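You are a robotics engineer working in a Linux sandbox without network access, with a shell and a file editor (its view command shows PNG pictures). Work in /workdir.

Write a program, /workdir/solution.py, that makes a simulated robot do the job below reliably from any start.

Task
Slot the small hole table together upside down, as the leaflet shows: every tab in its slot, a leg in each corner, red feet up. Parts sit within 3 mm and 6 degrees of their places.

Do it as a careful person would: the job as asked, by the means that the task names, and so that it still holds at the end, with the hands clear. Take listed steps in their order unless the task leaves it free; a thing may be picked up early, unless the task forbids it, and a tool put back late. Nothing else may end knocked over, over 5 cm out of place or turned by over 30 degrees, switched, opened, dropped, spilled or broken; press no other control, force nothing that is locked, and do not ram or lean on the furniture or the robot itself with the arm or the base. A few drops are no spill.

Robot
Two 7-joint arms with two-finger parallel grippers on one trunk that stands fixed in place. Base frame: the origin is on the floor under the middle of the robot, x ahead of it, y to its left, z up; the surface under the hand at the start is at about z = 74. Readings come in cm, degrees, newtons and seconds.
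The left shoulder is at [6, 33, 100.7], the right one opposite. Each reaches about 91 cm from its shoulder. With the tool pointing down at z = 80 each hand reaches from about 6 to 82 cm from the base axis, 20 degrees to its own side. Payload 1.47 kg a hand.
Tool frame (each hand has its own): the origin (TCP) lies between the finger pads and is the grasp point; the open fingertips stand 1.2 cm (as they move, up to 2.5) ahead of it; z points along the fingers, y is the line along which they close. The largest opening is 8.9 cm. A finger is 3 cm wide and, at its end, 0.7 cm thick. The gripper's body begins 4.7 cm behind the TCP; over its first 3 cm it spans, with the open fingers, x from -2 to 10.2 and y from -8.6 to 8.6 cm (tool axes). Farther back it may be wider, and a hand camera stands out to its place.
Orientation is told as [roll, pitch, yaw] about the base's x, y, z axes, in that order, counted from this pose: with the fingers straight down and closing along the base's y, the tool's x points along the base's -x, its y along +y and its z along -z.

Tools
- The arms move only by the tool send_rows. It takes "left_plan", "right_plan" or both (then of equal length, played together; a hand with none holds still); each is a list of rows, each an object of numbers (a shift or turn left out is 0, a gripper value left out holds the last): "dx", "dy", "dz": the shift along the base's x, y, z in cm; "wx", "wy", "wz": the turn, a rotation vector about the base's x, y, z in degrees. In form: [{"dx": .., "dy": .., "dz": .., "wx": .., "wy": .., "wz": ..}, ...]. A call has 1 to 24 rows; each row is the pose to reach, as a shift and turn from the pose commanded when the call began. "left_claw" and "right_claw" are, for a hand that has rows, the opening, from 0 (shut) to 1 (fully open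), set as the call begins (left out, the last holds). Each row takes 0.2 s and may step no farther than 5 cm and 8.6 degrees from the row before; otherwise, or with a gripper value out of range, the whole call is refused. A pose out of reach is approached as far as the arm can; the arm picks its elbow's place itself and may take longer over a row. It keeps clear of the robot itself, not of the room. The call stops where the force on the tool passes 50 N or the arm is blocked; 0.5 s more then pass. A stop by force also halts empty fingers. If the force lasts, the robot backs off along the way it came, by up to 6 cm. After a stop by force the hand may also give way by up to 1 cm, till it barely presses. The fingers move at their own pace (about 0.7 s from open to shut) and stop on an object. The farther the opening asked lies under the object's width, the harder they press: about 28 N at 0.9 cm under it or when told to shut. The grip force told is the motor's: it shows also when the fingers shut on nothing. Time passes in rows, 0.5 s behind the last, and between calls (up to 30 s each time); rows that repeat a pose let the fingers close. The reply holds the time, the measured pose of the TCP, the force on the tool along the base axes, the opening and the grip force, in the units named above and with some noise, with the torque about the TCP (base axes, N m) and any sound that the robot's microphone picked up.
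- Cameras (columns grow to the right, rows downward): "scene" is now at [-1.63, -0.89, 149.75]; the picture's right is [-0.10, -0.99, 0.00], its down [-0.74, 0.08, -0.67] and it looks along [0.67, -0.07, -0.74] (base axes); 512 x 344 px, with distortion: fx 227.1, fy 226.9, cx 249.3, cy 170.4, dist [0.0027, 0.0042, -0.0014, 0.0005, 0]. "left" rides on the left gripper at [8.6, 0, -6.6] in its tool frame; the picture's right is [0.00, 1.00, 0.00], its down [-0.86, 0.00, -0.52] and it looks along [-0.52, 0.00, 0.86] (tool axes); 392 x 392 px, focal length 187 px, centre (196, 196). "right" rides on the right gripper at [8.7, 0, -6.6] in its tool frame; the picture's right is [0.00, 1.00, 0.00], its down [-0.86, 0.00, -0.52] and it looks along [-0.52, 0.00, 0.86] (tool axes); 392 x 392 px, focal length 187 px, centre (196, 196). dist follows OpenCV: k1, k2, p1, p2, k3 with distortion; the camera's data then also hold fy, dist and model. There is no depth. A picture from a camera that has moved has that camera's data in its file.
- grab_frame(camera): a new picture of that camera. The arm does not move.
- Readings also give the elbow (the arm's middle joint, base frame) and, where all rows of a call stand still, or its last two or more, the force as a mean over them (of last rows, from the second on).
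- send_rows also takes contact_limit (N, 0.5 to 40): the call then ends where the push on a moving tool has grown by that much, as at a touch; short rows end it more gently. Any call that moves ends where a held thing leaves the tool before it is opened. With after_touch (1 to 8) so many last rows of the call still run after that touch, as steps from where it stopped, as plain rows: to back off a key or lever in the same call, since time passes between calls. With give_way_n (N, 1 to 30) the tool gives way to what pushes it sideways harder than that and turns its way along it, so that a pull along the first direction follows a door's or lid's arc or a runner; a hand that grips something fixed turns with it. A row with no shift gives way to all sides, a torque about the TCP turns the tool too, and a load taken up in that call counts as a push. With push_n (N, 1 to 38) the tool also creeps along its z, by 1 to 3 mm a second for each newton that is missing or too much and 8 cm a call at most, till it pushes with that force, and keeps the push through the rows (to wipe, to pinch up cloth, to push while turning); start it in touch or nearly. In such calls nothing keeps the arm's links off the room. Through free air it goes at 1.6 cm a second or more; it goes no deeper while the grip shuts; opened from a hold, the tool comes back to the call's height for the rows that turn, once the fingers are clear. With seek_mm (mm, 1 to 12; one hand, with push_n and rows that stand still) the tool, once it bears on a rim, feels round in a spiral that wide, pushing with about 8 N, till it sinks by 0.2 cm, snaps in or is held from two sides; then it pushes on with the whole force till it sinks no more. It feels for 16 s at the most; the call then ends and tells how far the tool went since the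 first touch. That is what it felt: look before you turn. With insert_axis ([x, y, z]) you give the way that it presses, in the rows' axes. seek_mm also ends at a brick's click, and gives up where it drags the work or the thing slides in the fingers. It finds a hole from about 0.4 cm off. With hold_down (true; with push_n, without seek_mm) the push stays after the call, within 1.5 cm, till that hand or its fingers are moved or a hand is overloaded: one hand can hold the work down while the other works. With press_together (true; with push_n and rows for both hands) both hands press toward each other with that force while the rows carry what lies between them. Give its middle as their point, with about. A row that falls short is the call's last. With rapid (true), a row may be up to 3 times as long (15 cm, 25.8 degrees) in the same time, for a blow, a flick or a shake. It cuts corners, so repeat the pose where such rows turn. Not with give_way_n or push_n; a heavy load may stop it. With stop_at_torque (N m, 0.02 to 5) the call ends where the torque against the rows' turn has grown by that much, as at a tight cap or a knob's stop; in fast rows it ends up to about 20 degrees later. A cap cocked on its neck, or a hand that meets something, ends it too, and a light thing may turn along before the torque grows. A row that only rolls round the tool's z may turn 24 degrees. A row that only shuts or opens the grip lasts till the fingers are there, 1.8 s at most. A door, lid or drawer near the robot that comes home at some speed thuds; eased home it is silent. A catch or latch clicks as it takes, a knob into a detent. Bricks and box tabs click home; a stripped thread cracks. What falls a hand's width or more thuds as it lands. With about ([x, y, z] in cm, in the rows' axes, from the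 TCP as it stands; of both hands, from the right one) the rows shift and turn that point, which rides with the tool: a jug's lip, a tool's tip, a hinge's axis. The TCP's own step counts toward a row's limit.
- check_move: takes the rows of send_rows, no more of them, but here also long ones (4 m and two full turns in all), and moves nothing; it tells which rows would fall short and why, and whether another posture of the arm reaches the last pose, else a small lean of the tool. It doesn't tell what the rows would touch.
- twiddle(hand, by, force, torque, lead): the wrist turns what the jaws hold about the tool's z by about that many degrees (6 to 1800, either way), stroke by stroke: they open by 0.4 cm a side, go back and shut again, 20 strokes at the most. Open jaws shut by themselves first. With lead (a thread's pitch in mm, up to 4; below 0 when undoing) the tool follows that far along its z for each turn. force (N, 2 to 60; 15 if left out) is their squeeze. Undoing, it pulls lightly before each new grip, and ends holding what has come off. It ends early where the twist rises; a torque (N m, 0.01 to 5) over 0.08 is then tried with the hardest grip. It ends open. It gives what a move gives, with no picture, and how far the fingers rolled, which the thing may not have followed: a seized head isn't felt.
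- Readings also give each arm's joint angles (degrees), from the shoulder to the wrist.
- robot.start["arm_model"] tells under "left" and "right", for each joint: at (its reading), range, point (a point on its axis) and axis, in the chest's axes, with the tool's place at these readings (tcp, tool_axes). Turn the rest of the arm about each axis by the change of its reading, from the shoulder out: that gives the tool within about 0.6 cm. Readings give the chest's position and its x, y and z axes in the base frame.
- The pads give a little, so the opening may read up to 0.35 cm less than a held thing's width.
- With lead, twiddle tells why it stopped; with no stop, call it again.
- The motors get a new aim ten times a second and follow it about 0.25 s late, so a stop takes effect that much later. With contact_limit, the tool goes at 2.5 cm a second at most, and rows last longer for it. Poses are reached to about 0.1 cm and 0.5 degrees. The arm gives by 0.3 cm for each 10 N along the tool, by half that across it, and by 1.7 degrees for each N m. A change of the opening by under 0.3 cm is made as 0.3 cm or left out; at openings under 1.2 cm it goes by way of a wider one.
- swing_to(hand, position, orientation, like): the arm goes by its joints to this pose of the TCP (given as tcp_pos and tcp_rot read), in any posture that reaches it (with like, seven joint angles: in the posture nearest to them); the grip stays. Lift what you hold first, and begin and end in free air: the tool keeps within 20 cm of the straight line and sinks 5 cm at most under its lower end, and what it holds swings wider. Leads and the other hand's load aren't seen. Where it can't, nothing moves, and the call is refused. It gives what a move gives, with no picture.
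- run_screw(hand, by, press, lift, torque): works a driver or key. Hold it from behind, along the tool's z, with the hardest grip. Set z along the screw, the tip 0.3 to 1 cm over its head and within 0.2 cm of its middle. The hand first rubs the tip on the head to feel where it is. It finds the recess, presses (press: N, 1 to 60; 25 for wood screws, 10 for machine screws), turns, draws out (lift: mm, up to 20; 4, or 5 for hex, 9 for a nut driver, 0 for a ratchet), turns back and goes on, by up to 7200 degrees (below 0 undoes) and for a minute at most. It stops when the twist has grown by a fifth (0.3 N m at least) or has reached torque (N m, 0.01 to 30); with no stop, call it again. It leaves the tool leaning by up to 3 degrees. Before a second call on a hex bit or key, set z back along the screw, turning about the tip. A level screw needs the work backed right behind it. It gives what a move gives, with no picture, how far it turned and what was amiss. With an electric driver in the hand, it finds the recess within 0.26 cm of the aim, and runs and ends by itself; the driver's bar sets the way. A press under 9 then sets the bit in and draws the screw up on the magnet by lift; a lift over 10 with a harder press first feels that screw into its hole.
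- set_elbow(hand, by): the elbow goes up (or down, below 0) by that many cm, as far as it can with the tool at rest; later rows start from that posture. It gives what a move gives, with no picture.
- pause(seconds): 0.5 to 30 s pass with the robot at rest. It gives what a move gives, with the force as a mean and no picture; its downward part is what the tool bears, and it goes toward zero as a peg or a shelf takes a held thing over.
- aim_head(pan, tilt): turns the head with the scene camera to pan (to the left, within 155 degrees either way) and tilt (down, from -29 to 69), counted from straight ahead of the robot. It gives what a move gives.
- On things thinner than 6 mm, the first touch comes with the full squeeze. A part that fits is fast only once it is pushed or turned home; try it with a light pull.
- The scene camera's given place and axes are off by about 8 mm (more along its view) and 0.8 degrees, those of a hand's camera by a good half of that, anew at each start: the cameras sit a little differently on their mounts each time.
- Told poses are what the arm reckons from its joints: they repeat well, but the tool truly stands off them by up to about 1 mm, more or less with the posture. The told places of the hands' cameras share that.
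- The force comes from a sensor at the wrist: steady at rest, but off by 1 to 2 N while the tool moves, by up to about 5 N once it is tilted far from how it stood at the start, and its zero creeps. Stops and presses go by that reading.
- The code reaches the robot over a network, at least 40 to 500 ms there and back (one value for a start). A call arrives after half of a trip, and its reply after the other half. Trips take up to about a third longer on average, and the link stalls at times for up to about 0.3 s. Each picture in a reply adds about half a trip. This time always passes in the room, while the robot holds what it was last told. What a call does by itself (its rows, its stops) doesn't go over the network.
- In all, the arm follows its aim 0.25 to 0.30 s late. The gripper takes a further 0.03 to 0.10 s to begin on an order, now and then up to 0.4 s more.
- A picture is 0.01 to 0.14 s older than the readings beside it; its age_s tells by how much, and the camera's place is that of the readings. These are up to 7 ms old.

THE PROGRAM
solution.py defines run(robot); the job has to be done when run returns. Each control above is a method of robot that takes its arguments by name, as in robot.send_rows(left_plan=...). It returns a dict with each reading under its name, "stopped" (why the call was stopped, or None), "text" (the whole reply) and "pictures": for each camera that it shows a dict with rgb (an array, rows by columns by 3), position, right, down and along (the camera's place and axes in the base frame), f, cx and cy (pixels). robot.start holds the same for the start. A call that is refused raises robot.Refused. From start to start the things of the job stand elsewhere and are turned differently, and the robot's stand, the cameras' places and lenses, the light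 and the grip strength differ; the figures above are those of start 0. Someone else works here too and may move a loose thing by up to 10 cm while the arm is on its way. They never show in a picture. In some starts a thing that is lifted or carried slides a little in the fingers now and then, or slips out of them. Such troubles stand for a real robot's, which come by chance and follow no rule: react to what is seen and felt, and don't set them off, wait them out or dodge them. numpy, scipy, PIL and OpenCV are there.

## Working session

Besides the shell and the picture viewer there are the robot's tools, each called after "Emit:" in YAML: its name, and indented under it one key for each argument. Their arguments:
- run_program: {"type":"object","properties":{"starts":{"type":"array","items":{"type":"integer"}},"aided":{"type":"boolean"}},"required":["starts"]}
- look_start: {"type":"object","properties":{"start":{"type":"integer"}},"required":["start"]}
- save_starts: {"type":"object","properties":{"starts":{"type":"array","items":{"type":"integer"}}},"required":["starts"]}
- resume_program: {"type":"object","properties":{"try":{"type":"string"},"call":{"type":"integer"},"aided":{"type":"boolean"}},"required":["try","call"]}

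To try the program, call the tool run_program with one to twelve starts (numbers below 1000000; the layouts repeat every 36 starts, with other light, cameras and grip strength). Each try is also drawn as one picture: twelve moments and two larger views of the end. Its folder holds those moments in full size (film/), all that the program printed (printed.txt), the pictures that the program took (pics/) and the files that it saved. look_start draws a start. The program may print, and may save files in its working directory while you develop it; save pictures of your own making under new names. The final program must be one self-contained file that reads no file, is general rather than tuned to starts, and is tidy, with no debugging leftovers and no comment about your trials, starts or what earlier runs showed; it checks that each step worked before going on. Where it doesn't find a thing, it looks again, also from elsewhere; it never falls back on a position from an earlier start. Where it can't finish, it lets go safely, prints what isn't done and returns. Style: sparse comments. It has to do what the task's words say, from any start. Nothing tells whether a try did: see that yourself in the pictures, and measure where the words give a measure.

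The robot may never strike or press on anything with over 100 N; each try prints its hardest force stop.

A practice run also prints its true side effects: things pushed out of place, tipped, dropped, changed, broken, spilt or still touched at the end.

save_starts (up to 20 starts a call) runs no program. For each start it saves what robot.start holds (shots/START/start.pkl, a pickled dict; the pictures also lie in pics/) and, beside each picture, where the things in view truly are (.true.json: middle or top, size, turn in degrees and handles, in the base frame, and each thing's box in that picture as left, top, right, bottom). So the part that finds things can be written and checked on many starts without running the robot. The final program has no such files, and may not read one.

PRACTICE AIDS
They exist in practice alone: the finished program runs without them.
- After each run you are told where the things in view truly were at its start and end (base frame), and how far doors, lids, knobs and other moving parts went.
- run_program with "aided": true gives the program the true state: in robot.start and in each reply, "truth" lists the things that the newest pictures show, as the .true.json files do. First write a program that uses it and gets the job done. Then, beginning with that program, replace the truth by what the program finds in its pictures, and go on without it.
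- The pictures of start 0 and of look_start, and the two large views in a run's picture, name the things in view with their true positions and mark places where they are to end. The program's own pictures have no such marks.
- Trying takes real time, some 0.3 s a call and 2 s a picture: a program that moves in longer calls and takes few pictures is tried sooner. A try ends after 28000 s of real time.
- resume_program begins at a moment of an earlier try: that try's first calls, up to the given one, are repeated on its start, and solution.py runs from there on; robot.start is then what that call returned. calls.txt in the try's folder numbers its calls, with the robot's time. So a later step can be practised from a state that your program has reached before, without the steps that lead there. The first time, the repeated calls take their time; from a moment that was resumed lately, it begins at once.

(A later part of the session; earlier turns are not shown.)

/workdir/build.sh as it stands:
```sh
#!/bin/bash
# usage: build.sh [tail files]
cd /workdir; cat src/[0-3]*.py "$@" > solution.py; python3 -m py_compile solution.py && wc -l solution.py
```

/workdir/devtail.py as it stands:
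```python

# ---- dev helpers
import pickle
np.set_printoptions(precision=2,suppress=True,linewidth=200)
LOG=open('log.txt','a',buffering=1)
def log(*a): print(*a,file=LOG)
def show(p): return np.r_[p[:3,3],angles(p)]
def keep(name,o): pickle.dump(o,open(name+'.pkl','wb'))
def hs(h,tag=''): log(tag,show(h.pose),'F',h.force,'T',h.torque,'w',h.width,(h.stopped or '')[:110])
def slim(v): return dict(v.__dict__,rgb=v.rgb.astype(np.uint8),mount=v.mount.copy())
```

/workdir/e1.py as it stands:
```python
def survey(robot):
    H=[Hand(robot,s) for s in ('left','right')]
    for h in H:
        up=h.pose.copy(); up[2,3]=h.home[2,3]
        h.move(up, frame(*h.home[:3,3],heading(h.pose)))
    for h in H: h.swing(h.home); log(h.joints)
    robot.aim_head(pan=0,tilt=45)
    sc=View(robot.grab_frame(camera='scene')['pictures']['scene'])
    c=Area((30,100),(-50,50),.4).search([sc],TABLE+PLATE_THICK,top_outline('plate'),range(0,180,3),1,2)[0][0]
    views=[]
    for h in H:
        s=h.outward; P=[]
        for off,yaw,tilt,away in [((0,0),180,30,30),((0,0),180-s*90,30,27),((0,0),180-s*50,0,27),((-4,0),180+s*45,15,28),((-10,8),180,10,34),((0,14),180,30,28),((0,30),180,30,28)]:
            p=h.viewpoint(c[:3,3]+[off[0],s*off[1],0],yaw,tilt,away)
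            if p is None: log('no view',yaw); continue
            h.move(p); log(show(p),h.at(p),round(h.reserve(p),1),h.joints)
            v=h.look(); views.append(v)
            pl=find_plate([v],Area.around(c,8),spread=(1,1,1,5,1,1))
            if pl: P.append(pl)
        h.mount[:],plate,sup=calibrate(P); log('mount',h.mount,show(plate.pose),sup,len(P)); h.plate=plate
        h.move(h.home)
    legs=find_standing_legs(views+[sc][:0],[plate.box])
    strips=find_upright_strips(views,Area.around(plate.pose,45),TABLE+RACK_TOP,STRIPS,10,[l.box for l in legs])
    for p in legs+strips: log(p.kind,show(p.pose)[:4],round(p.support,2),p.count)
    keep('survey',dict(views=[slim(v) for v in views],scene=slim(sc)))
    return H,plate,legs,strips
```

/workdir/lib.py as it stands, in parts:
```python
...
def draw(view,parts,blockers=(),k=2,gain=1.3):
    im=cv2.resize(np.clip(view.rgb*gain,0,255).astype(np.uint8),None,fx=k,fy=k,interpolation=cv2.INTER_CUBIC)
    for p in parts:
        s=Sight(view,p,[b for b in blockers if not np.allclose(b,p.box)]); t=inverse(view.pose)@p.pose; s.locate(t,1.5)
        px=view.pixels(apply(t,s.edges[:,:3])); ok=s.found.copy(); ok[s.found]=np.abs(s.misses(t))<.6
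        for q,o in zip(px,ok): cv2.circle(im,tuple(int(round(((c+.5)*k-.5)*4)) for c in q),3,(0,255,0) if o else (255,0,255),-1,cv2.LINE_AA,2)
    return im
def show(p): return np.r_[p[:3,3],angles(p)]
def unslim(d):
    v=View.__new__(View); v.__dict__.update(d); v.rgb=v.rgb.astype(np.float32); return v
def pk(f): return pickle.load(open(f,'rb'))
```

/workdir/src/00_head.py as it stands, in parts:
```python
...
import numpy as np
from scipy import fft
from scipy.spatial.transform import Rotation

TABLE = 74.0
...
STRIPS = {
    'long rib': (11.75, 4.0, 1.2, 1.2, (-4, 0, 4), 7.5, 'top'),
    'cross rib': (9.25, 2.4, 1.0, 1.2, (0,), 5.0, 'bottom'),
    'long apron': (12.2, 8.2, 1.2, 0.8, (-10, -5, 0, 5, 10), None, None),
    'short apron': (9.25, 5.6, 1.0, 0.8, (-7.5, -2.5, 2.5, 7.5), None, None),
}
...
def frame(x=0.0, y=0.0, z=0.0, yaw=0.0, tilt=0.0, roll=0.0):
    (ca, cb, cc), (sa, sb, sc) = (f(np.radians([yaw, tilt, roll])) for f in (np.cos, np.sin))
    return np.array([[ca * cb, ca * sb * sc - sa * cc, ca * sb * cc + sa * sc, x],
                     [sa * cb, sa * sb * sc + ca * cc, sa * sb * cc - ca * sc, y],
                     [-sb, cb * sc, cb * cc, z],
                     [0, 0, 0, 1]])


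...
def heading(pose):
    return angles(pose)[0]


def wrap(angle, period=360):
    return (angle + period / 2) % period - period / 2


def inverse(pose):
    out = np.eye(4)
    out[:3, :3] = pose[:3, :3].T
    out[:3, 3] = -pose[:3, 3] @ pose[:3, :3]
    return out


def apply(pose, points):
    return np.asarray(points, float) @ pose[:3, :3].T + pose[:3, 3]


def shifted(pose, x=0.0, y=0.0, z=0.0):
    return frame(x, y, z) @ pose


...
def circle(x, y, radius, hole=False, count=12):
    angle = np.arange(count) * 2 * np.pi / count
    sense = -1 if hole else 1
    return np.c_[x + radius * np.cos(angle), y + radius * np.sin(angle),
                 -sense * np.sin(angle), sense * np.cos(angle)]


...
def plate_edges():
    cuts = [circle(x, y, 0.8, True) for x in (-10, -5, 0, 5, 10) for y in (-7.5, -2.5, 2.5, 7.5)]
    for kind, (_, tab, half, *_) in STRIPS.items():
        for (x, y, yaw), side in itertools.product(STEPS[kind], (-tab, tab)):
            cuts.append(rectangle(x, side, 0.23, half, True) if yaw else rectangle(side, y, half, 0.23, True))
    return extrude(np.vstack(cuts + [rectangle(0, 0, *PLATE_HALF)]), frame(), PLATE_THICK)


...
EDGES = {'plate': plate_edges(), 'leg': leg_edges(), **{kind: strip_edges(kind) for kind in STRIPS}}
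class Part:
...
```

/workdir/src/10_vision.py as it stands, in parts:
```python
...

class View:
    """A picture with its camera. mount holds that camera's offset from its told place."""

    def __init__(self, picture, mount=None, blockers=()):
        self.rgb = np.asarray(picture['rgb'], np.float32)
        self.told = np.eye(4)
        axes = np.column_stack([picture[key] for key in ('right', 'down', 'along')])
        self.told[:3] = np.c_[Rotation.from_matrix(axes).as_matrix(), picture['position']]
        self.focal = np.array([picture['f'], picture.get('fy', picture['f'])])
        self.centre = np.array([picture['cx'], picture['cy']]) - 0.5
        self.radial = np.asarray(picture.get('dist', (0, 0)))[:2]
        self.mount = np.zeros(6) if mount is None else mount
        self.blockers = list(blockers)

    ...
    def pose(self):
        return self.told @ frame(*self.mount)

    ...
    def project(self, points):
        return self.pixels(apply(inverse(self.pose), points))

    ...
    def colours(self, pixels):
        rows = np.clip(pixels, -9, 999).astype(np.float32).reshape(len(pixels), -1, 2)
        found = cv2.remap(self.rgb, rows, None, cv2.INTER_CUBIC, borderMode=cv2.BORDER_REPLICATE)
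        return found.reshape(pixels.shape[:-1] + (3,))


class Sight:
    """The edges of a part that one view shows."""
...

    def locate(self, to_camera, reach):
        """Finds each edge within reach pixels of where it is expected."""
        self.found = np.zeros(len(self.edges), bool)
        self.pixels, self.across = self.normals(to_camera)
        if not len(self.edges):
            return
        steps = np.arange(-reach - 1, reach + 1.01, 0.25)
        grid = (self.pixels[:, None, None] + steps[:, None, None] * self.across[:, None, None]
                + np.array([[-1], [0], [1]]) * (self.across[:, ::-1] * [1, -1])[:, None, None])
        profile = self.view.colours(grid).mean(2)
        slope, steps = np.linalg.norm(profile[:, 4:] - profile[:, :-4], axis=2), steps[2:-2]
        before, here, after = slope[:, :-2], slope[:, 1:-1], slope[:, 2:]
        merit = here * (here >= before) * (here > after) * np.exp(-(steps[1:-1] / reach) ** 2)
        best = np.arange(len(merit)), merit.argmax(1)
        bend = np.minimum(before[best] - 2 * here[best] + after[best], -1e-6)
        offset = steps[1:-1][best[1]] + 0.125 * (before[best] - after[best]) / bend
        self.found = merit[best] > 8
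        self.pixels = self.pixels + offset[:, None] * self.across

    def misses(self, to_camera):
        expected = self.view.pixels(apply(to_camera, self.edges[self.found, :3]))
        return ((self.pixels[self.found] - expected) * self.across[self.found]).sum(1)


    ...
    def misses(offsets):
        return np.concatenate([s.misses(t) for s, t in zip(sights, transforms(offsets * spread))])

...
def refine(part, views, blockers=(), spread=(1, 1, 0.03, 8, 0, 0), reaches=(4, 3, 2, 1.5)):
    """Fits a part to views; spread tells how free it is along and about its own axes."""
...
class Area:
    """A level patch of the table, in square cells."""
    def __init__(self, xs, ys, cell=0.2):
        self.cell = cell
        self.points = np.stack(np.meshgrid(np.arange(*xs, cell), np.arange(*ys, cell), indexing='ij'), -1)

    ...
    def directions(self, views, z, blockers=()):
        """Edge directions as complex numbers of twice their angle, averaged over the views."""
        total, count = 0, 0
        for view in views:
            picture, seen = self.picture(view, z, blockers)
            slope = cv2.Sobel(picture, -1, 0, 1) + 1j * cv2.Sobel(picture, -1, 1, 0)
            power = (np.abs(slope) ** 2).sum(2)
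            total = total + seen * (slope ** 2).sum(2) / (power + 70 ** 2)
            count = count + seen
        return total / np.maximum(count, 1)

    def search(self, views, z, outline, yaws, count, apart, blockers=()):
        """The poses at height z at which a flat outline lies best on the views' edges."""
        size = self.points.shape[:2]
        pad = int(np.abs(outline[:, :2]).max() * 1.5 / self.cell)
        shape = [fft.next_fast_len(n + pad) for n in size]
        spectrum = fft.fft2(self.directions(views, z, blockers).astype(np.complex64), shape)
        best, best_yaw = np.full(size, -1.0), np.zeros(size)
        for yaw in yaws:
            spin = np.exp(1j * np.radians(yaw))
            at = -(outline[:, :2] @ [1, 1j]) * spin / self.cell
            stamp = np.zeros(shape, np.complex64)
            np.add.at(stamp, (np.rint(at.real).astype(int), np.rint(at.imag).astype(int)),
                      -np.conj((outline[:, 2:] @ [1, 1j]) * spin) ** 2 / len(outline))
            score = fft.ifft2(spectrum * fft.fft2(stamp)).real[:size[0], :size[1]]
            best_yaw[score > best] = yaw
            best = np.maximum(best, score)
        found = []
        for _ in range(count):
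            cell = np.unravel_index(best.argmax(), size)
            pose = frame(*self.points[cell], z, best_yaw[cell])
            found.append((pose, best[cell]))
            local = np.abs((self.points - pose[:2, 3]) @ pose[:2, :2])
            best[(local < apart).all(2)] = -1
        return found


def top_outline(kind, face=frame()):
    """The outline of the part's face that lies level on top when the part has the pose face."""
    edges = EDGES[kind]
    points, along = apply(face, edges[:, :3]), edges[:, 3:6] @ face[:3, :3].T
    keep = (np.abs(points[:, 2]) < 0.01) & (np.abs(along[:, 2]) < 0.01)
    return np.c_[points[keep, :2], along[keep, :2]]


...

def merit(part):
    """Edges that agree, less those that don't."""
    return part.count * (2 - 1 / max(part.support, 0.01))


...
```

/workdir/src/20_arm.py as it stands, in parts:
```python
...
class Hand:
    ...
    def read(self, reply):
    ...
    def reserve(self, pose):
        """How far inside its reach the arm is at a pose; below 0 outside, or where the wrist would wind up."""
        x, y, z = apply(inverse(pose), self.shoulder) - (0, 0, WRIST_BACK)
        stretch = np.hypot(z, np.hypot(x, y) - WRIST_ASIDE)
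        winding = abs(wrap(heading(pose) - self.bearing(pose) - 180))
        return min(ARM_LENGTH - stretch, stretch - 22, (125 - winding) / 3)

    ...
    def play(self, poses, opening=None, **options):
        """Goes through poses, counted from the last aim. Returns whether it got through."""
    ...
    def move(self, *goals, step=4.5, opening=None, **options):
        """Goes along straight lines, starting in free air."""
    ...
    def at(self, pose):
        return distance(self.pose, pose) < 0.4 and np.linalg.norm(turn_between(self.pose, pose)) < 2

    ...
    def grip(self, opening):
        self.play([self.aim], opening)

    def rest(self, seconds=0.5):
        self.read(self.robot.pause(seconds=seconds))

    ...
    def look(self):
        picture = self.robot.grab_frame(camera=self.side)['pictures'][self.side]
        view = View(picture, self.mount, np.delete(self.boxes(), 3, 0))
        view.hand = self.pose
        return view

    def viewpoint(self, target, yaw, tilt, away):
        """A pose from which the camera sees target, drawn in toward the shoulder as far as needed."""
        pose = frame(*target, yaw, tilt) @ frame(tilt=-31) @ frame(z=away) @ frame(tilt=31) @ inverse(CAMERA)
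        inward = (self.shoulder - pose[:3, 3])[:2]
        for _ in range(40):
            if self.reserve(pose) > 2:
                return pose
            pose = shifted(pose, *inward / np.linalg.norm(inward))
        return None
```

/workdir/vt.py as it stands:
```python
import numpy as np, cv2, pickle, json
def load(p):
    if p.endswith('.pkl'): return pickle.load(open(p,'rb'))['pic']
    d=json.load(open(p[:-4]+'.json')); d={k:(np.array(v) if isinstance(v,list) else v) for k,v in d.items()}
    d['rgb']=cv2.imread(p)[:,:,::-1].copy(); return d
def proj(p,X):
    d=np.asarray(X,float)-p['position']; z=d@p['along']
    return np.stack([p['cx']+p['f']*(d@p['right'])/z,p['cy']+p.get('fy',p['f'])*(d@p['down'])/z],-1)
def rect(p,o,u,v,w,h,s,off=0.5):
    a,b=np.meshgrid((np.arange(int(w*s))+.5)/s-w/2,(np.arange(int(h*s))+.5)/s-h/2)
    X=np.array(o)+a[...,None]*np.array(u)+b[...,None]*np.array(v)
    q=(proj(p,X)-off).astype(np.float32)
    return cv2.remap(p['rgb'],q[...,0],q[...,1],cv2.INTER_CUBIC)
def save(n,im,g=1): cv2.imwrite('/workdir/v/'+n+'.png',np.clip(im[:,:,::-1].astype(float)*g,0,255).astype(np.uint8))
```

View /workdir/v/a.png

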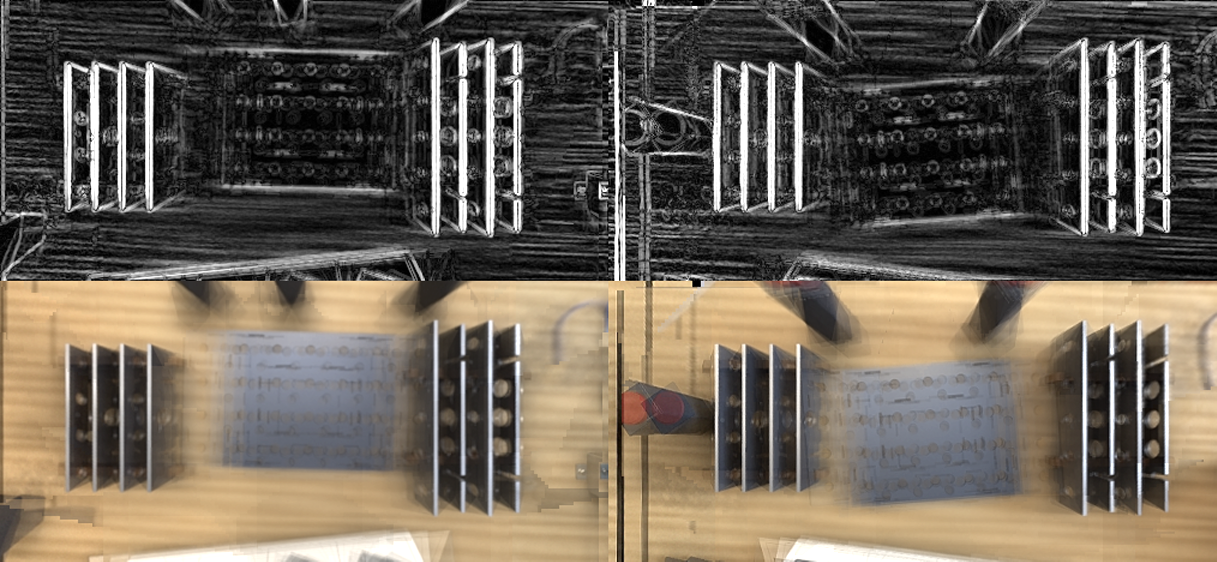

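```bash
cd /workdir && python3 - <<'E'
s=open('src/10_vision.py').read()
s=s.replace('''class View:
''','''def directions(picture):
    """Edge directions as complex numbers of twice their normal's angle, from 0 (faint) to 1 in size."""
    slope = cv2.Sobel(picture, -1, 1, 0) + 1j * cv2.Sobel(picture, -1, 0, 1)
    return (slope ** 2).sum(2) / ((np.abs(slope) ** 2).sum(2) + 70 ** 2)


class View:
''')
s=s.replace("""        self.told = np.eye(4)
""","""        self.directions = directions(self.rgb)
        self.told = np.eye(4)
""")
s=s.replace('''            slope = cv2.Sobel(picture, -1, 0, 1) + 1j * cv2.Sobel(picture, -1, 1, 0)
            power = (np.abs(slope) ** 2).sum(2)
            total = total + seen * (slope ** 2).sum(2) / (power + 70 ** 2)
''','''            total = total + seen * directions(picture)
''')
s=s.replace('''        """Edge directions as complex numbers of twice their angle, averaged over the views."""
''','')
s=s.replace("np.arange(*ys, cell), indexing='ij'), -1)","np.arange(*ys, cell)), -1)")
s=s.replace("(np.rint(at.real).astype(int), np.rint(at.imag).astype(int))","(np.rint(at.imag).astype(int), np.rint(at.real).astype(int))")
s=s.replace('''    def locate(self''','''    def likeness(self, to_camera):
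        """For each edge, from -1 to 1, how well the picture shows it right where it is expected."""
        pixels, normals = self.normals(to_camera)
        shown = map_coordinates(self.view.directions, pixels.T[::-1], order=1)
        return (shown * (normals @ [1, -1j]) ** 2).real

    def locate(self''')
a=s.index('def merit(');s=s[:a]+'''def tell_strip(line_pose, views, kinds, blockers):
    """Which strip lies along that line, and where on it, going by holes, notches and ends."""
    best = None
    for kind in kinds:
        sights = [Sight(view, Part(kind, line_pose), blockers) for view in views]
        for sight in sights:
            sight.edges = sight.edges[np.abs(sight.edges[:, 3]) < 0.9]
        starts = [inverse(sight.view.pose) @ line_pose for sight in sights]
        for x in np.arange(-4, 4.01, 0.15):
            scores = np.concatenate([s.likeness(start @ frame(x)) for s, start in zip(sights, starts)])
            score = scores.sum() / (len(scores) + 20)
            if best is None or score > best.likeness:
                best = Part(kind, line_pose @ frame(x))
                best.likeness = score
        print(kind,round(best.likeness,2),end=' ')
    return best


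def find_upright_strips(views, area, top, kinds, count, blockers=()):
    """Strips that stand on edge with their top at that height, the clearest first."""
    found = area.search(views, top, top_outline('short apron'), np.arange(0, 180, 1.5), count, (14, 1.5), blockers)
    lines = [Part('short apron', pose) for pose, score in found if score > 0.4]
    strips = []
    for strip in lines:
        others = [other.box for other in lines if other is not strip] + list(blockers)
        strip = refine(strip, views, others, (0.01, 0.2, 0.05, 2, 0, 0), (2, 1.5))
        strips.append(tell_strip(strip.pose, views, kinds, others))
        print()
    return sorted((strip for strip in strips if strip.likeness > 0.0), key=lambda strip: -strip.likeness)

'''
open('src/10_vision.py','w').write(s)
s=open('src/00_head.py').read()
s=s.replace("from scipy import fft\n","from scipy import fft\nfrom scipy.ndimage import map_coordinates\n")
open('src/00_head.py','w').write(s)
s=open('lib.py').read()
s=s.replace("v.rgb=v.rgb.astype(np.float32);","v.rgb=v.rgb.astype(np.float32); v.directions=directions(v.rgb);")
open('lib.py','w').write(s)
s=open('devtail.py').read()
s=s.replace("mount=v.mount.copy()","mount=v.mount.copy(),directions=None")
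open('devtail.py','w').write(s)
E
cat > t4.py <<'E'
from lib import *
for run in ('014_start2','014_start27'):
    V=[unslim(d) for d in pk(f'runs/{run}/survey.pkl')['views']]
    t=time.time()
    for p in find_upright_strips(V,Area((10,100),(-40,50)),79.4,STRIPS,10): print(p.kind,show(p.pose)[:4],round(p.likeness,2))
    print(time.time()-t)
E
python3 t4.py
```

```text
long rib 0.12 cross rib 0.27 long apron 0.27 short apron 0.45 
long rib 0.1 cross rib 0.5 long apron 0.5 short apron 0.5 
long rib 0.15 cross rib 0.43 long apron 0.43 short apron 0.43 
long rib 0.13 cross rib 0.13 long apron 0.38 short apron 0.38 
long rib 0.13 cross rib 0.13 long apron 0.46 short apron 0.46 
long rib 0.01 cross rib 0.04 long apron 0.06 short apron 0.06 
long rib 0.27 cross rib 0.46 long apron 0.46 short apron 0.64 
long rib 0.48 cross rib 0.48 long apron 0.48 short apron 0.48 
long rib 0.55 cross rib 0.55 long apron 0.55 short apron 0.55 
long rib 0.17 cross rib 0.17 long apron 0.17 short apron 0.17 
short apron [ 57.07 -23.64  79.37   0.09] 0.64
long rib [57.11 32.63 79.36  0.11] 0.55
cross rib [ 57.08 -13.43  79.36  -0.  ] 0.5
long rib [57.19 25.82 79.37  0.04] 0.48
long apron [57.08 29.24 79.33  0.14] 0.46
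short apron [ 57.09 -16.82  79.38  -0.01] 0.45
cross rib [ 57.06 -20.21  79.38  -0.04] 0.43
long apron [57.07 22.42 79.37 -0.09] 0.38
long rib [ 18.68  46.16  79.41 131.64] 0.17
long apron [ 57.6  -34.85  79.39   0.07] 0.06
3.665525197982788
long rib 0.16 cross rib 0.49 long apron 0.49 short apron 0.49 
long rib 0.11 cross rib 0.45 long apron 0.45 short apron 0.45 
long rib 0.11 cross rib 0.27 long apron 0.27 short apron 0.41 
long rib 0.21 cross rib 0.21 long apron 0.38 short apron 0.38 
long rib 0.14 cross rib 0.33 long apron 0.33 short apron 0.51 
long rib 0.11 cross rib 0.11 long apron 0.38 short apron 0.38 
long rib 0.45 cross rib 0.45 long apron 0.45 short apron 0.45 
long rib 0.61 cross rib 0.61 long apron 0.61 short apron 0.61 
long rib 0.06 cross rib 0.06 long apron 0.13 short apron 0.13 
long rib -0.01 cross rib -0.01 long apron -0.01 short apron -0.0 
long rib [57.   37.71 79.41 -0.09] 0.61
short apron [ 57.05 -18.56  79.36  -0.16] 0.51
cross rib [57.09 -8.36 79.35 -0.04] 0.49
long rib [57.11 30.92 79.39  0.06] 0.45
cross rib [ 57.06 -15.17  79.34  -0.11] 0.45
short apron [ 57.09 -11.75  79.34   0.02] 0.41
long apron [57.08 27.47 79.36  0.34] 0.38
long apron [57.1  34.3  79.44 -0.02] 0.38
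long apron [ 63.65 -31.11  79.43   0.64] 0.13
3.5685155391693115
```

```bash
cd /workdir && python3 - <<'E'
s=open('src/10_vision.py').read()
s=s.replace("        print(kind,round(best.likeness,2),end=' ')\n","").replace("        print()\n","")
s=s.replace('''        strips.append(tell_strip(strip.pose, views, kinds, others))
    return sorted((strip for strip in strips if strip.likeness > 0.0), key=lambda strip: -strip.likeness)
''','''        strip = tell_strip(strip.pose, views, kinds, others)
        strip.pose = refine(strip, views, others, (0.2, 0.2, 0.05, 2, 0, 0), (2, 1.5)).pose
        strips.append(strip)
    return sorted((strip for strip in strips if strip.likeness > 0.25), key=lambda strip: -strip.likeness)
''')
open('src/10_vision.py','w').write(s)
s=open('src/20_arm.py').read()
s=s.replace("frame(tilt=-31) @ frame(z=away) @ frame(tilt=31)","frame(tilt=-25) @ frame(z=away) @ frame(tilt=25)")
open('src/20_arm.py','w').write(s)
s=open('e1.py').read()
s=s.replace("round(p.support,2),p.count)","round(getattr(p,'likeness',0) or p.support,2))").replace("; log(show(p),h.at(p),round(h.reserve(p),1),h.joints)","")
open('e1.py','w').write(s)
E
cat > e2.py <<'E'
def take(h,strip,others,tilt=25):
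    if np.cos(np.radians(heading(strip.pose)))>0: strip.pose=strip.pose@frame(yaw=180)
    G=frame(z=-0.6,tilt=tilt)
    h.move(shifted(strip.pose@G,z=12),opening=2.2); h.move(shifted(strip.pose@G,z=7))
    v=h.look(); r=refine(strip,[v],others,(.3,.3,.03,1,0,0)); log('pick',show(inverse(strip.pose)@r.pose),r.support,r.count)
    h.move(r.pose@G,step=2.5); h.grip(0); hs(h,'gripped')
    grasp=inverse(h.pose)@r.pose
    h.move(shifted(h.pose,z=12)); hs(h,'lifted')
    return grasp
def measure(h,kind,grasp,plate,place,blockers,name=None):
    v=h.look()
    s=refine(Part(kind,h.pose@grasp),[v],(),(.3,.05,.15,.3,1,.02),(8,5,3,2,1.5))
    p=refine(plate,[v],[s.box]+blockers,(.5,.5,.03,3,0,0))
    e=show(inverse(p.pose@place)@s.pose@frame(z=-5))
    log('meas',e,'hand',show(inverse(h.pose@grasp)@s.pose),round(s.support,2),s.count,'plate',show(p.pose)[:4],round(p.support,2),p.count)
    if name: keep(name,dict(view=slim(v),s=s.pose,p=p.pose,kind=kind))
    return inverse(h.pose)@s.pose,p
def run(robot):
    H,plate,legs,strips=survey(robot); h=H[0]; plate=h.plate
    st=[s for s in strips if s.kind=='long rib'][0]
    grasp=take(h,st,[s.box for s in strips if s is not st])
    place=frame(0,5,4.5,0)
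    if np.sin(np.radians(heading(plate.pose@place)))<0: place=place@frame(yaw=180)
    goal=plate.pose@place@inverse(grasp)
    h.move(shifted(goal,z=10),shifted(goal,z=1.2))
    grasp,plate=measure(h,'long rib',grasp,plate,place,[],'m0')
    for i,(dx,dy) in enumerate([(0,0),(0,.1),(0,-.1),(0,.05),(0,-.05),(.1,0),(.2,0),(.3,0),(-.1,0),(-.2,0),(0,.2)]):
        goal=plate.pose@place@frame(dx,dy)@inverse(grasp)
        h.move(shifted(goal,z=.9))
        g,p=measure(h,'long rib',grasp,plate,place,[]); plate=p
        top=h.pose; h.aim=h.pose
        h.play([shifted(top,z=-z) for z in (.3,.6,.9,1.1)]+[shifted(top,z=-1.1)]*2)
        log('  try',dx,dy,'moved',show(inverse(top@g)@h.pose@g@frame(z=-5))+[0,0,5,0,0,0],'F',h.force,'T',h.torque,h.stopped)
        h.play([top,top])
    log(robot.pause(seconds=.5)['text'])
    h.move(shifted(h.pose,z=2))
E
./build.sh devtail.py e1.py e2.py
```

```text
716 solution.py
```

Emit:
run_program:
  starts: [2]

```text
start 2: the program ran to its end; ended at 141 s after 90 calls; force stops 0; side effects: ht rib0 is still touched; picture: runs/015_start2/film.png
truly, at the start (base frame, cm): slotted hole plate middle [54.7, 6.8, 74.3], turned -91.0 degrees; long rib middle [57.0, 32.6, 76.9], turned 0.0 degrees; long apron middle [57.0, 29.2, 76.9], turned 0.0 degrees; long rib middle [57.0, 25.8, 76.9], turned 0.0 degrees; long apron middle [57.0, 22.4, 76.9], turned 0.0 degrees; cross rib middle [57.0, -13.4, 76.9], turned 0.0 degrees; short apron middle [57.0, -16.8, 76.9], turned 0.0 degrees; cross rib middle [57.0, -20.2, 76.9], turned 0.0 degrees; short apron middle [57.0, -23.6, 76.9], turned 0.0 degrees; square tube leg middle [71.4, -32.5, 79.5], turned -6.0 degrees; square tube leg middle [38.3, -8.7, 79.5],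 turned 50.0 degrees; square tube leg middle [39.4, 23.1, 79.5], turned -42.0 degrees; square tube leg middle [38.0, 3.9, 79.5], turned -76.0 degrees; blue plug middle [54.7, 49.3, 74.8], turned -90.0 degrees; blue hose middle [43.5, 54.5, 74.5]; knurled nut middle [47.6, -53.0, 74.8], turned -90.0 degrees
truly, at the end (base frame, cm): slotted hole plate middle [54.7, 6.8, 74.3], turned -91.0 degrees; long rib middle [49.4, 6.9, 79.6], turned -92.0 degrees; long apron middle [57.0, 29.2, 76.9], turned 0.0 degrees; long rib middle [57.0, 25.8, 76.9], turned 0.0 degrees; long apron middle [57.0, 22.4, 76.9], turned 0.0 degrees; cross rib middle [57.0, -13.4, 76.9], turned 0.0 degrees; short apron middle [57.0, -16.8, 76.9], turned 0.0 degrees; cross rib middle [57.0, -20.2, 76.9], turned 0.0 degrees; short apron middle [57.0, -23.6, 76.9], turned 0.0 degrees; square tube leg middle [71.4, -32.5, 79.5], turned -6.0 degrees; square tube leg middle [38.3, -8.7, 79.5], turned 50.0 degrees; square tube leg middle [39.4, 23.1, 79.5], turned -42.0 degrees; square tube leg middle [38.0, 3.9, 79.5], turned -76.0 degrees; leaflet middle [86.0, 1.7, 87.3], turned -84.0 degrees; knurled nut middle [47.6, -53.0, 74.8], turned -90.0 degrees; knurled nut middle [47.6, -60.0, 74.8], turned -90.0 degrees
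```

```bash
cd /workdir && tail -n +17 runs/015_start2/log.txt | cut -c1-260
```

```text
gripped [  57.14   32.6    78.8  -180.     25.2    -0.1 ] F [-0.2  0.1 -0.1] T [0.02 0.09 0.03] w 0.41 
lifted [  57.2    32.58   90.84 -179.9    25.1    -0.1 ] F [-0.2 -0.3 -3.1] T [ 0.04 -0.05  0.03] w 0.41 
meas [ 0.08 -0.03 -3.82 -0.08  0.07  0.18] hand [ 0.22 -0.04  0.07  0.03  0.17  0.  ] 0.66 39 plate [54.86  6.83 74.58 88.47] 0.73 235
meas [ 0.21  0.07 -3.91 -0.04  0.24  0.27] hand [ 0.14  0.09  0.1  -0.04  0.17  0.  ] 0.77 44 plate [54.83  6.83 74.57 88.46] 0.74 220
  try 0 0 moved [-0.07 -0.04 -0.93 -0.06 -0.   -0.09] F [-0.1 -2.4  2. ] T [-0.05  0.05  0.01] None
meas [-0.02  0.14 -3.96  0.18  0.28 -0.18] hand [ 0.12  0.08  0.14  0.13  0.31 -0.  ] 0.72 41 plate [54.83  6.85 74.56 88.41] 0.76 227
  try 0 0.1 moved [ 0.06 -0.15 -0.41  0.14  0.1  -0.09] F [-4.7  4.2 11.9] T [0.11 0.21 0.06] None
meas [ 0.15 -0.01 -3.97  0.1   0.2  -0.18] hand [ 0.11  0.09  0.12 -0.02  0.23 -0.  ] 0.74 42 plate [54.84  6.84 74.58 88.35] 0.76 234
  try 0 -0.1 moved [-0.02  0.04 -0.85 -0.04  0.1   0.09] F [-2.3  1.1  3.7] T [0.   0.17 0.04] None
meas [ 0.06  0.11 -3.87  0.01  0.24 -0.27] hand [0.12 0.09 0.12 0.06 0.27 0.  ] 0.73 41 plate [54.8   6.83 74.57 88.45] 0.75 225
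  try 0 0.05 moved [ 0.04 -0.1  -0.94  0.04  0.   -0.09] F [ 1.4 -0.1  2. ] T [-0.01  0.    0.03] None
meas [ 0.08 -0.   -3.85  0.19  0.28 -0.27] hand [ 0.12  0.08  0.14  0.18  0.31 -0.  ] 0.72 41 plate [54.83  6.84 74.56 88.4 ] 0.73 222
  try 0 -0.05 moved [-0.01 -0.01 -0.54  0.12  0.1   0.18] F [-5.   2.6 10.4] T [0.12 0.23 0.07] None
meas [ 0.14  0.09 -4.02  0.01  0.23 -0.18] hand [ 0.11  0.04  0.11 -0.09  0.26 -0.  ] 0.79 45 plate [54.83  6.85 74.57 88.37] 0.76 226
  try 0.1 0 moved [-0.   -0.11 -0.82  0.   -0.    0.  ] F [-1.1  0.9  3.3] T [-0.02  0.12 -0.02] None
meas [ 0.32  0.13 -3.99  0.13  0.39 -0.18] hand [ 0.11  0.05  0.14  0.07  0.42 -0.  ] 0.7 40 plate [54.85  6.83 74.57 88.4 ] 0.75 227
  try 0.2 0 moved [-0.01 -0.17 -0.33 -0.12  0.4  -0.18] F [-3.8  2.5 12.7] T [0.07 0.18 0.02] None
meas [ 0.4   0.06 -3.9   0.02  0.28 -0.27] hand [ 0.11  0.08  0.13  0.05  0.3  -0.  ] 0.72 41 plate [54.82  6.82 74.58 88.44] 0.74 232
  try 0.3 0 moved [-0.06 -0.13 -0.44 -0.06  0.4  -0.09] F [-2.4  1.9  7.8] T [-0.2   0.11 -0.05] None
meas [-0.05  0.   -3.99  0.12  0.16 -0.27] hand [ 0.15  0.09  0.12  0.15  0.19 -0.  ] 0.68 39 plate [54.82  6.87 74.57 88.44] 0.76 229
  try -0.1 0 moved [-0.03 -0.14 -0.37 -0.1   0.3   0.  ] F [-4.4  1.9 12.6] T [0.   0.23 0.  ] None
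meas [-0.2   0.07 -3.92 -0.11  0.03 -0.27] hand [ 0.07  0.05  0.08 -0.11  0.06  0.  ] 0.82 47 plate [54.81  6.85 74.58 88.4 ] 0.75 226
  try -0.2 0 moved [-0.06 -0.18 -0.47 -0.06  0.4  -0.09] F [-2.8  0.7 10. ] T [-0.12  0.17 -0.03] None
meas [ 0.03  0.25 -3.94  0.04  0.22 -0.18] hand [ 0.07  0.08  0.11 -0.06  0.25 -0.  ] 0.81 46 plate [54.84  6.86 74.59 88.36] 0.74 222
  try 0 0.2 moved [-0.11 -0.06 -0.45 -0.12  0.3  -0.18] F [-2.   0.1  8.7] T [-0.01  0.17 -0.06] None
clock: 140.2
left_tcp_pos: [49.51, 6.86, 79.37]
left_tcp_rot: [-0.3, 25.0, 88.3]
left_contact_force: [0.4, -0.1, -2.6]
left_mean force: [0.55, -0.19, -2.81]
left_torque: [0.03, 0.06, 0.0]
left_grip_width: 0.41
left_grip_force: 23.8
left_joint angles: [43.0, 20.5, -18.2, 125.7, 54.5, 36.1, -110.6]
left_elbow: [18.0, 24.0, 126.4]
right_tcp_pos: [38.01, -47.96, 111.99]
right_tcp_rot: [0.2, -0.2, 159.8]
right_contact_force: [-0.1, -0.1, 0.0]
right_mean force: [-0.19, -0.11, -0.04]
right_torque: [0.02, -0.02, 0.0]
right_grip_width: 8.88
right_grip_force: 0.0
right_joint angles: [-28.0, -23.0, 2.3, 114.2, 0.7, 88.9, -5.7]
right_elbow: [0.29, -29.71, 129.7]
chest position: [-0.0, 0.02, 100.7]
chest axes: [[1.0, 0.0, 0.0], [0.0, 1.0, 0.0], [0.0, 0.0, 1.0]]
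head pan, tilt: [0.0, 45.1]
```

```bash
cd /workdir && cat > t5.py <<'E'
from lib import *
d=pk('runs/015_start2/m0.pkl'); v=unslim(d['view']); s=Part(d['kind'],d['s']); p=Part('plate',d['p'])
a=draw(v,[s,p],[s.box],k=2); b=draw(v,[],k=2)
save('a',np.hstack([a,b]))
E
python3 t5.py
```

```text
(no output)
```

View /workdir/v/a.png

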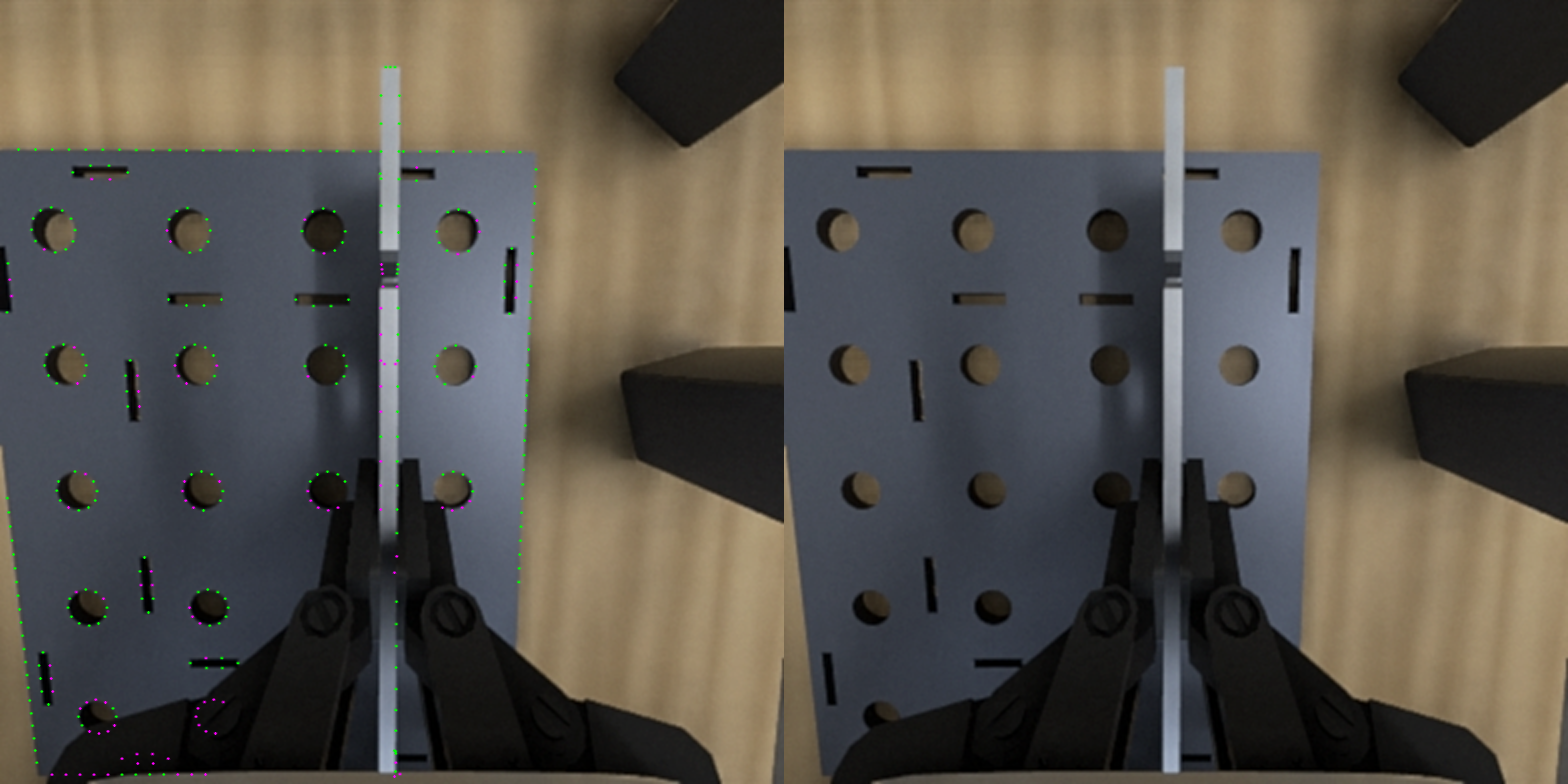

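```bash
cd /workdir && cat > t5.py <<'E'
from lib import *
d=pk('runs/015_start2/m0.pkl'); v=unslim(d['view']); s=Part(d['kind'],d['s']); p=Part('plate',d['p'])
print(v.mount, show(inverse(v.hand)@v.pose))
k=6
def dr(parts):
    im=cv2.resize(np.clip(v.rgb*1.5,0,255).astype(np.uint8),None,fx=k,fy=k,interpolation=cv2.INTER_CUBIC)
    for q in parts:
        e=EDGES[q.kind]; e=e[np.abs(e[:,2])<.01]
        for c in v.project(apply(q.pose,e[:,:3])): cv2.circle(im,tuple(int(round(((t+.5)*k-.5)*4)) for t in c),4,(255,0,0),-1,cv2.LINE_AA,2)
    return im
im=dr([s,p]); save('a',np.hstack([im[20*k:170*k,120*k:260*k],im[235*k:385*k,120*k:260*k]]))
for r in (45,70,110,170,210,250,330,360,380): print(r,np.round(v.rgb[r-2:r+3,186:204].mean((0,2))).astype(int))
E
python3 t5.py
```

```text
[ 0.07 -0.6   0.23 -0.2   0.14 -0.06] [ -9.    -0.06   6.21  90.23  -0.08 148.73]
45 [103 104 106 110 119 128 130 129 130 131 131 132 132 124 106 100 100 101]
70 [ 91  94  96 100 113 126 128 128 129 129 130 131 133 123  96  89  91  91]
110 [ 42  41  38  60 108 132 133 132 133 135 135 138 135 101  79  79  81  81]
170 [ 28  27  25  66 123 136 135 135 136 137 138 143 138  96  78  82  83  84]
210 [ 28  26  23  59 107 120 120 120 122 123 125 127 117  84  72  76  77  77]
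250 [ 12   5   6  56 102 104  99 101 103 104 107 104  66  20   6  11  17  18]
330 [33 33 31 54 90 92 90 91 92 92 92 83 59 50 53 54 41 26]
360 [ 20  19  28  71 112 116 113 112 112 113 112  93  51  33  35  36  37  36]
380 [ 18  16  29  82 130 134 131 130 131 134 131  95  42  13  14  14  14  14]
```

View /workdir/v/a.png

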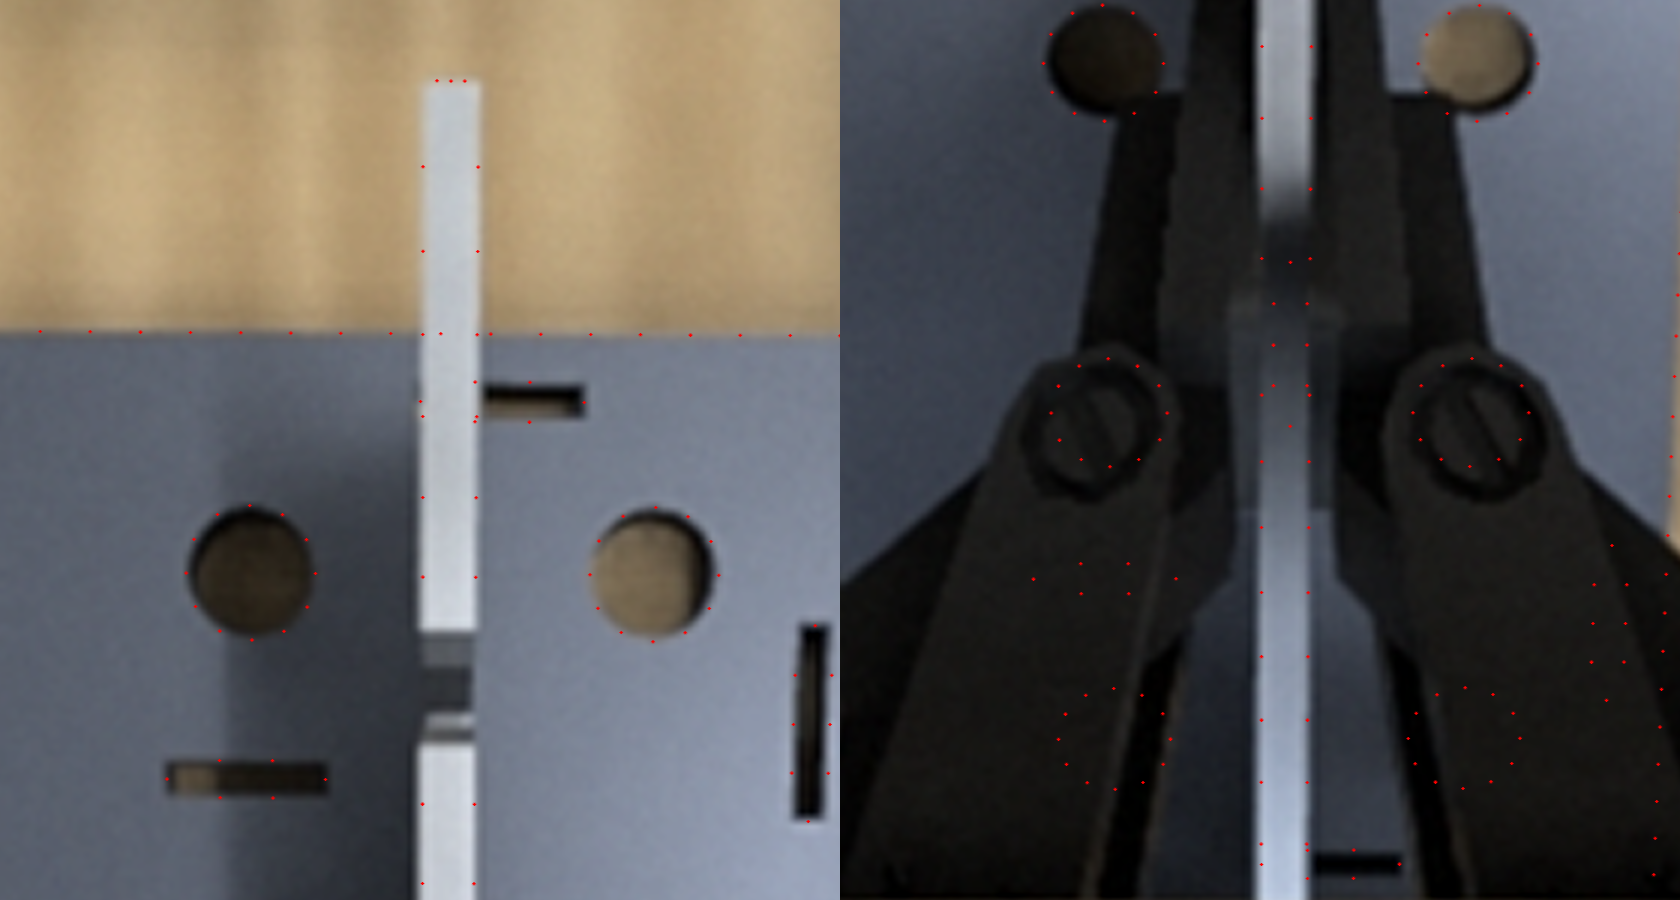

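```bash
cd /workdir && cat > t6.py <<'E'
from lib import *
import lib
def stats(V,pl,g):
    R=[]
    for v0 in V:
        v=unslim(v0); v.rgb=(((v.rgb/255)**g)*255*(2.2**(g-1))/g).astype(np.float32)
        r=refine(pl,[v],()); s=r.sights[0]; t=inverse(v.pose)@r.pose; e=s.edges[s.found]; m=s.misses(t)
        k=((v.pixels(apply(t,e[:,:3]+.01*e[:,9:12]))-v.pixels(apply(t,e[:,:3])))*s.across[s.found]).sum(1)/.01
        wall=((inverse(t)[:3,3]-e[:,:3])*e[:,9:12]).sum(1)>0
        outer=(np.abs(e[:,0])>12.7)|(np.abs(e[:,1])>10.2)
        hole=np.hypot(wrap(e[:,0],5),wrap(e[:,1]-2.5,5))<.81
        R.append(np.c_[m*np.sign(k),wall,outer,hole])
    R=np.vstack(R); o=[]
    for nm,u in dict(out=R[:,2]>0,hole=R[:,3]>0,slot=(R[:,2]+R[:,3])==0).items():
        for w in (0,1):
            x=R[u&(R[:,1]==w),0]; o.append(f'{nm}{w} {np.median(x):+.2f}~{np.median(abs(x-np.median(x))):.2f}')
    print(g,*o)
for run,pose in (('014_start2',frame(54.83,6.8,74.6,88.5)),('014_start27',frame(58.8,8.6,74.6,94.5))):
    V=pk(f'runs/{run}/survey.pkl')['views']
    for sub in (V[:4],V[7:11]):
        for g in (1,1.5,2.2): stats(sub,Part('plate',pose),g)
d=pk('runs/015_start2/m0.pkl')
for g in (1,1.5,2.2): stats([d['view']],Part('plate',d['p']),g)
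E
python3 t6.py
```

```text
1 out0 -0.01~0.10 out1 +nan~nan hole0 +0.27~0.12 hole1 +0.28~0.12 slot0 +0.29~0.17 slot1 +0.20~0.11
1.5 out0 +0.01~0.09 out1 +nan~nan hole0 +0.21~0.09 hole1 +0.22~0.09 slot0 +0.20~0.14 slot1 +0.14~0.09
2.2 out0 +0.03~0.10 out1 +nan~nan hole0 +0.15~0.09 hole1 +0.13~0.07 slot0 +0.07~0.13 slot1 +0.05~0.09
1 out0 -0.01~0.12 out1 +nan~nan hole0 +0.32~0.13 hole1 +0.28~0.14 slot0 +0.33~0.19 slot1 +0.15~0.11
1.5 out0 +0.01~0.10 out1 +nan~nan hole0 +0.25~0.11 hole1 +0.22~0.11 slot0 +0.21~0.14 slot1 +0.08~0.09
2.2 out0 +0.04~0.11 out1 +nan~nan hole0 +0.16~0.09 hole1 +0.13~0.07 slot0 +0.09~0.12 slot1 -0.01~0.07
1 out0 -0.02~0.10 out1 +nan~nan hole0 +0.26~0.08 hole1 +0.32~0.11 slot0 +0.22~0.18 slot1 +0.19~0.09
1.5 out0 -0.00~0.09 out1 +nan~nan hole0 +0.21~0.08 hole1 +0.26~0.09 slot0 +0.15~0.15 slot1 +0.13~0.09
2.2 out0 +0.02~0.09 out1 +nan~nan hole0 +0.15~0.07 hole1 +0.17~0.06 slot0 +0.06~0.13 slot1 +0.08~0.08
1 out0 -0.04~0.10 out1 +nan~nan hole0 +0.19~0.09 hole1 +0.24~0.10 slot0 +0.11~0.16 slot1 +0.21~0.11
1.5 out0 -0.03~0.10 out1 +nan~nan hole0 +0.16~0.09 hole1 +0.20~0.08 slot0 +0.06~0.16 slot1 +0.16~0.08
2.2 out0 -0.02~0.10 out1 +nan~nan hole0 +0.13~0.08 hole1 +0.15~0.07 slot0 +0.03~0.14 slot1 +0.08~0.08
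1 out0 +0.05~0.14 out1 +nan~nan hole0 +0.26~0.15 hole1 +0.51~0.14 slot0 +0.39~0.24 slot1 +0.27~0.23
1.5 out0 +0.07~0.17 out1 +nan~nan hole0 +0.21~0.13 hole1 +0.33~0.14 slot0 +0.23~0.19 slot1 +0.09~0.24
2.2 out0 +0.08~0.18 out1 +nan~nan hole0 +0.23~0.13 hole1 +0.22~0.12 slot0 +0.08~0.15 slot1 +0.03~0.22
numpy/_core/fromnumeric.py:3860: RuntimeWarning: Mean of empty slice.
  return _methods._mean(a, axis=axis, dtype=dtype,
numpy/_core/_methods.py:144: RuntimeWarning: invalid value encountered in scalar divide
  ret = ret.dtype.type(ret / rcount)
```

```bash
cd /workdir && python3 - <<'E'
s=open('src/10_vision.py').read()
s=s.replace('''        profile = self.view.colours(grid).mean(2)
''','''        # Blur is even on both sides of an edge only in linear light.
        light = np.maximum(self.view.colours(grid).mean(2), 1) ** 2.2
        profile = light / (2.2 * light.mean((1, 2), keepdims=True) ** (1.2 / 2.2))
''')
open('src/10_vision.py','w').write(s)
s=open('src/00_head.py').read()
s=s.replace("circle(x, y, 0.8, True)","circle(x, y, 0.78, True)").replace("1.2, 1.2, (-4","1.2, 1.18, (-4").replace("1.0, 1.2, (0,)","1.0, 1.18, (0,)").replace("1.2, 0.8, (","1.2, 0.78, (").replace("1.0, 0.8, (","1.0, 0.78, (")
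open('src/00_head.py','w').write(s)
s=open('e2.py').read()
s=s[:s.index('def run')].replace("    v=h.look()\n    s=refine","    a=h.pose; h.rest(); log('settle',show(inverse(a)@h.pose)); v=h.look()\n    s=refine").replace("(.3,.05,.15,.3,1,.02)","(.3,.05,.02,.3,.3,.02)").replace("h.move(r.pose@G,step=2.5)","h.move(r.pose@G,step=2.5); h.rest()").replace("s.pose@frame(z=-5))","s.pose@frame(z=-5))+[0,0,5,0,0,0]")
open('e2.py','w').write(s)
E
cat > e3.py <<'E'
def run(robot):
    H,plate,legs,strips=survey(robot); h=H[0]; plate=h.plate
    st=[s for s in strips if s.kind=='long apron'][0]
    grasp=take(h,st,[s.box for s in strips if s is not st])
    place=frame(0,9.52,4.5,0)
    if np.sin(np.radians(heading(plate.pose@place)))<0: place=place@frame(yaw=180)
    goal=plate.pose@place@inverse(grasp)
    h.move(shifted(goal,z=10),shifted(goal,z=1.2))
    grasp,plate=measure(h,st.kind,grasp,plate,place,[],'m0')
    for i,(dx,dy,da) in enumerate([(0,0,0),(0,.15,0),(0,-.15,0),(.25,0,0),(-.2,.1,0),(0,0,.5),(0,.1,-.5),(0,0,1)]):
        goal=plate.pose@place@frame(dx,dy,0,da)@inverse(grasp)
        h.move(shifted(goal,z=.8))
        grasp,plate=measure(h,st.kind,grasp,plate,place,[])
        top=h.pose; h.aim=h.pose; t0=robot.pause(seconds=.5)['clock']
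        o=robot.send_rows(left_plan=[dict(dx=0)]*2,push_n=10,seek_mm=4,insert_axis=[0,0,-1]); h.read(o)
        log('  try',dx,dy,da,'end',show(inverse(plate.pose@place)@h.pose@grasp@frame(z=-5))+[0,0,5,0,0,0],'F',h.force,'T',h.torque,round(o['clock']-t0,1),h.stopped,[l for l in o['text'].split('\n') if not l.startswith(('left_','right_','chest','head','clock'))])
        h.move(shifted(h.pose,z=1.5))
    h.move(shifted(h.pose,z=2))
E
./build.sh devtail.py e1.py e2.py e3.py
```

```text
717 solution.py
```

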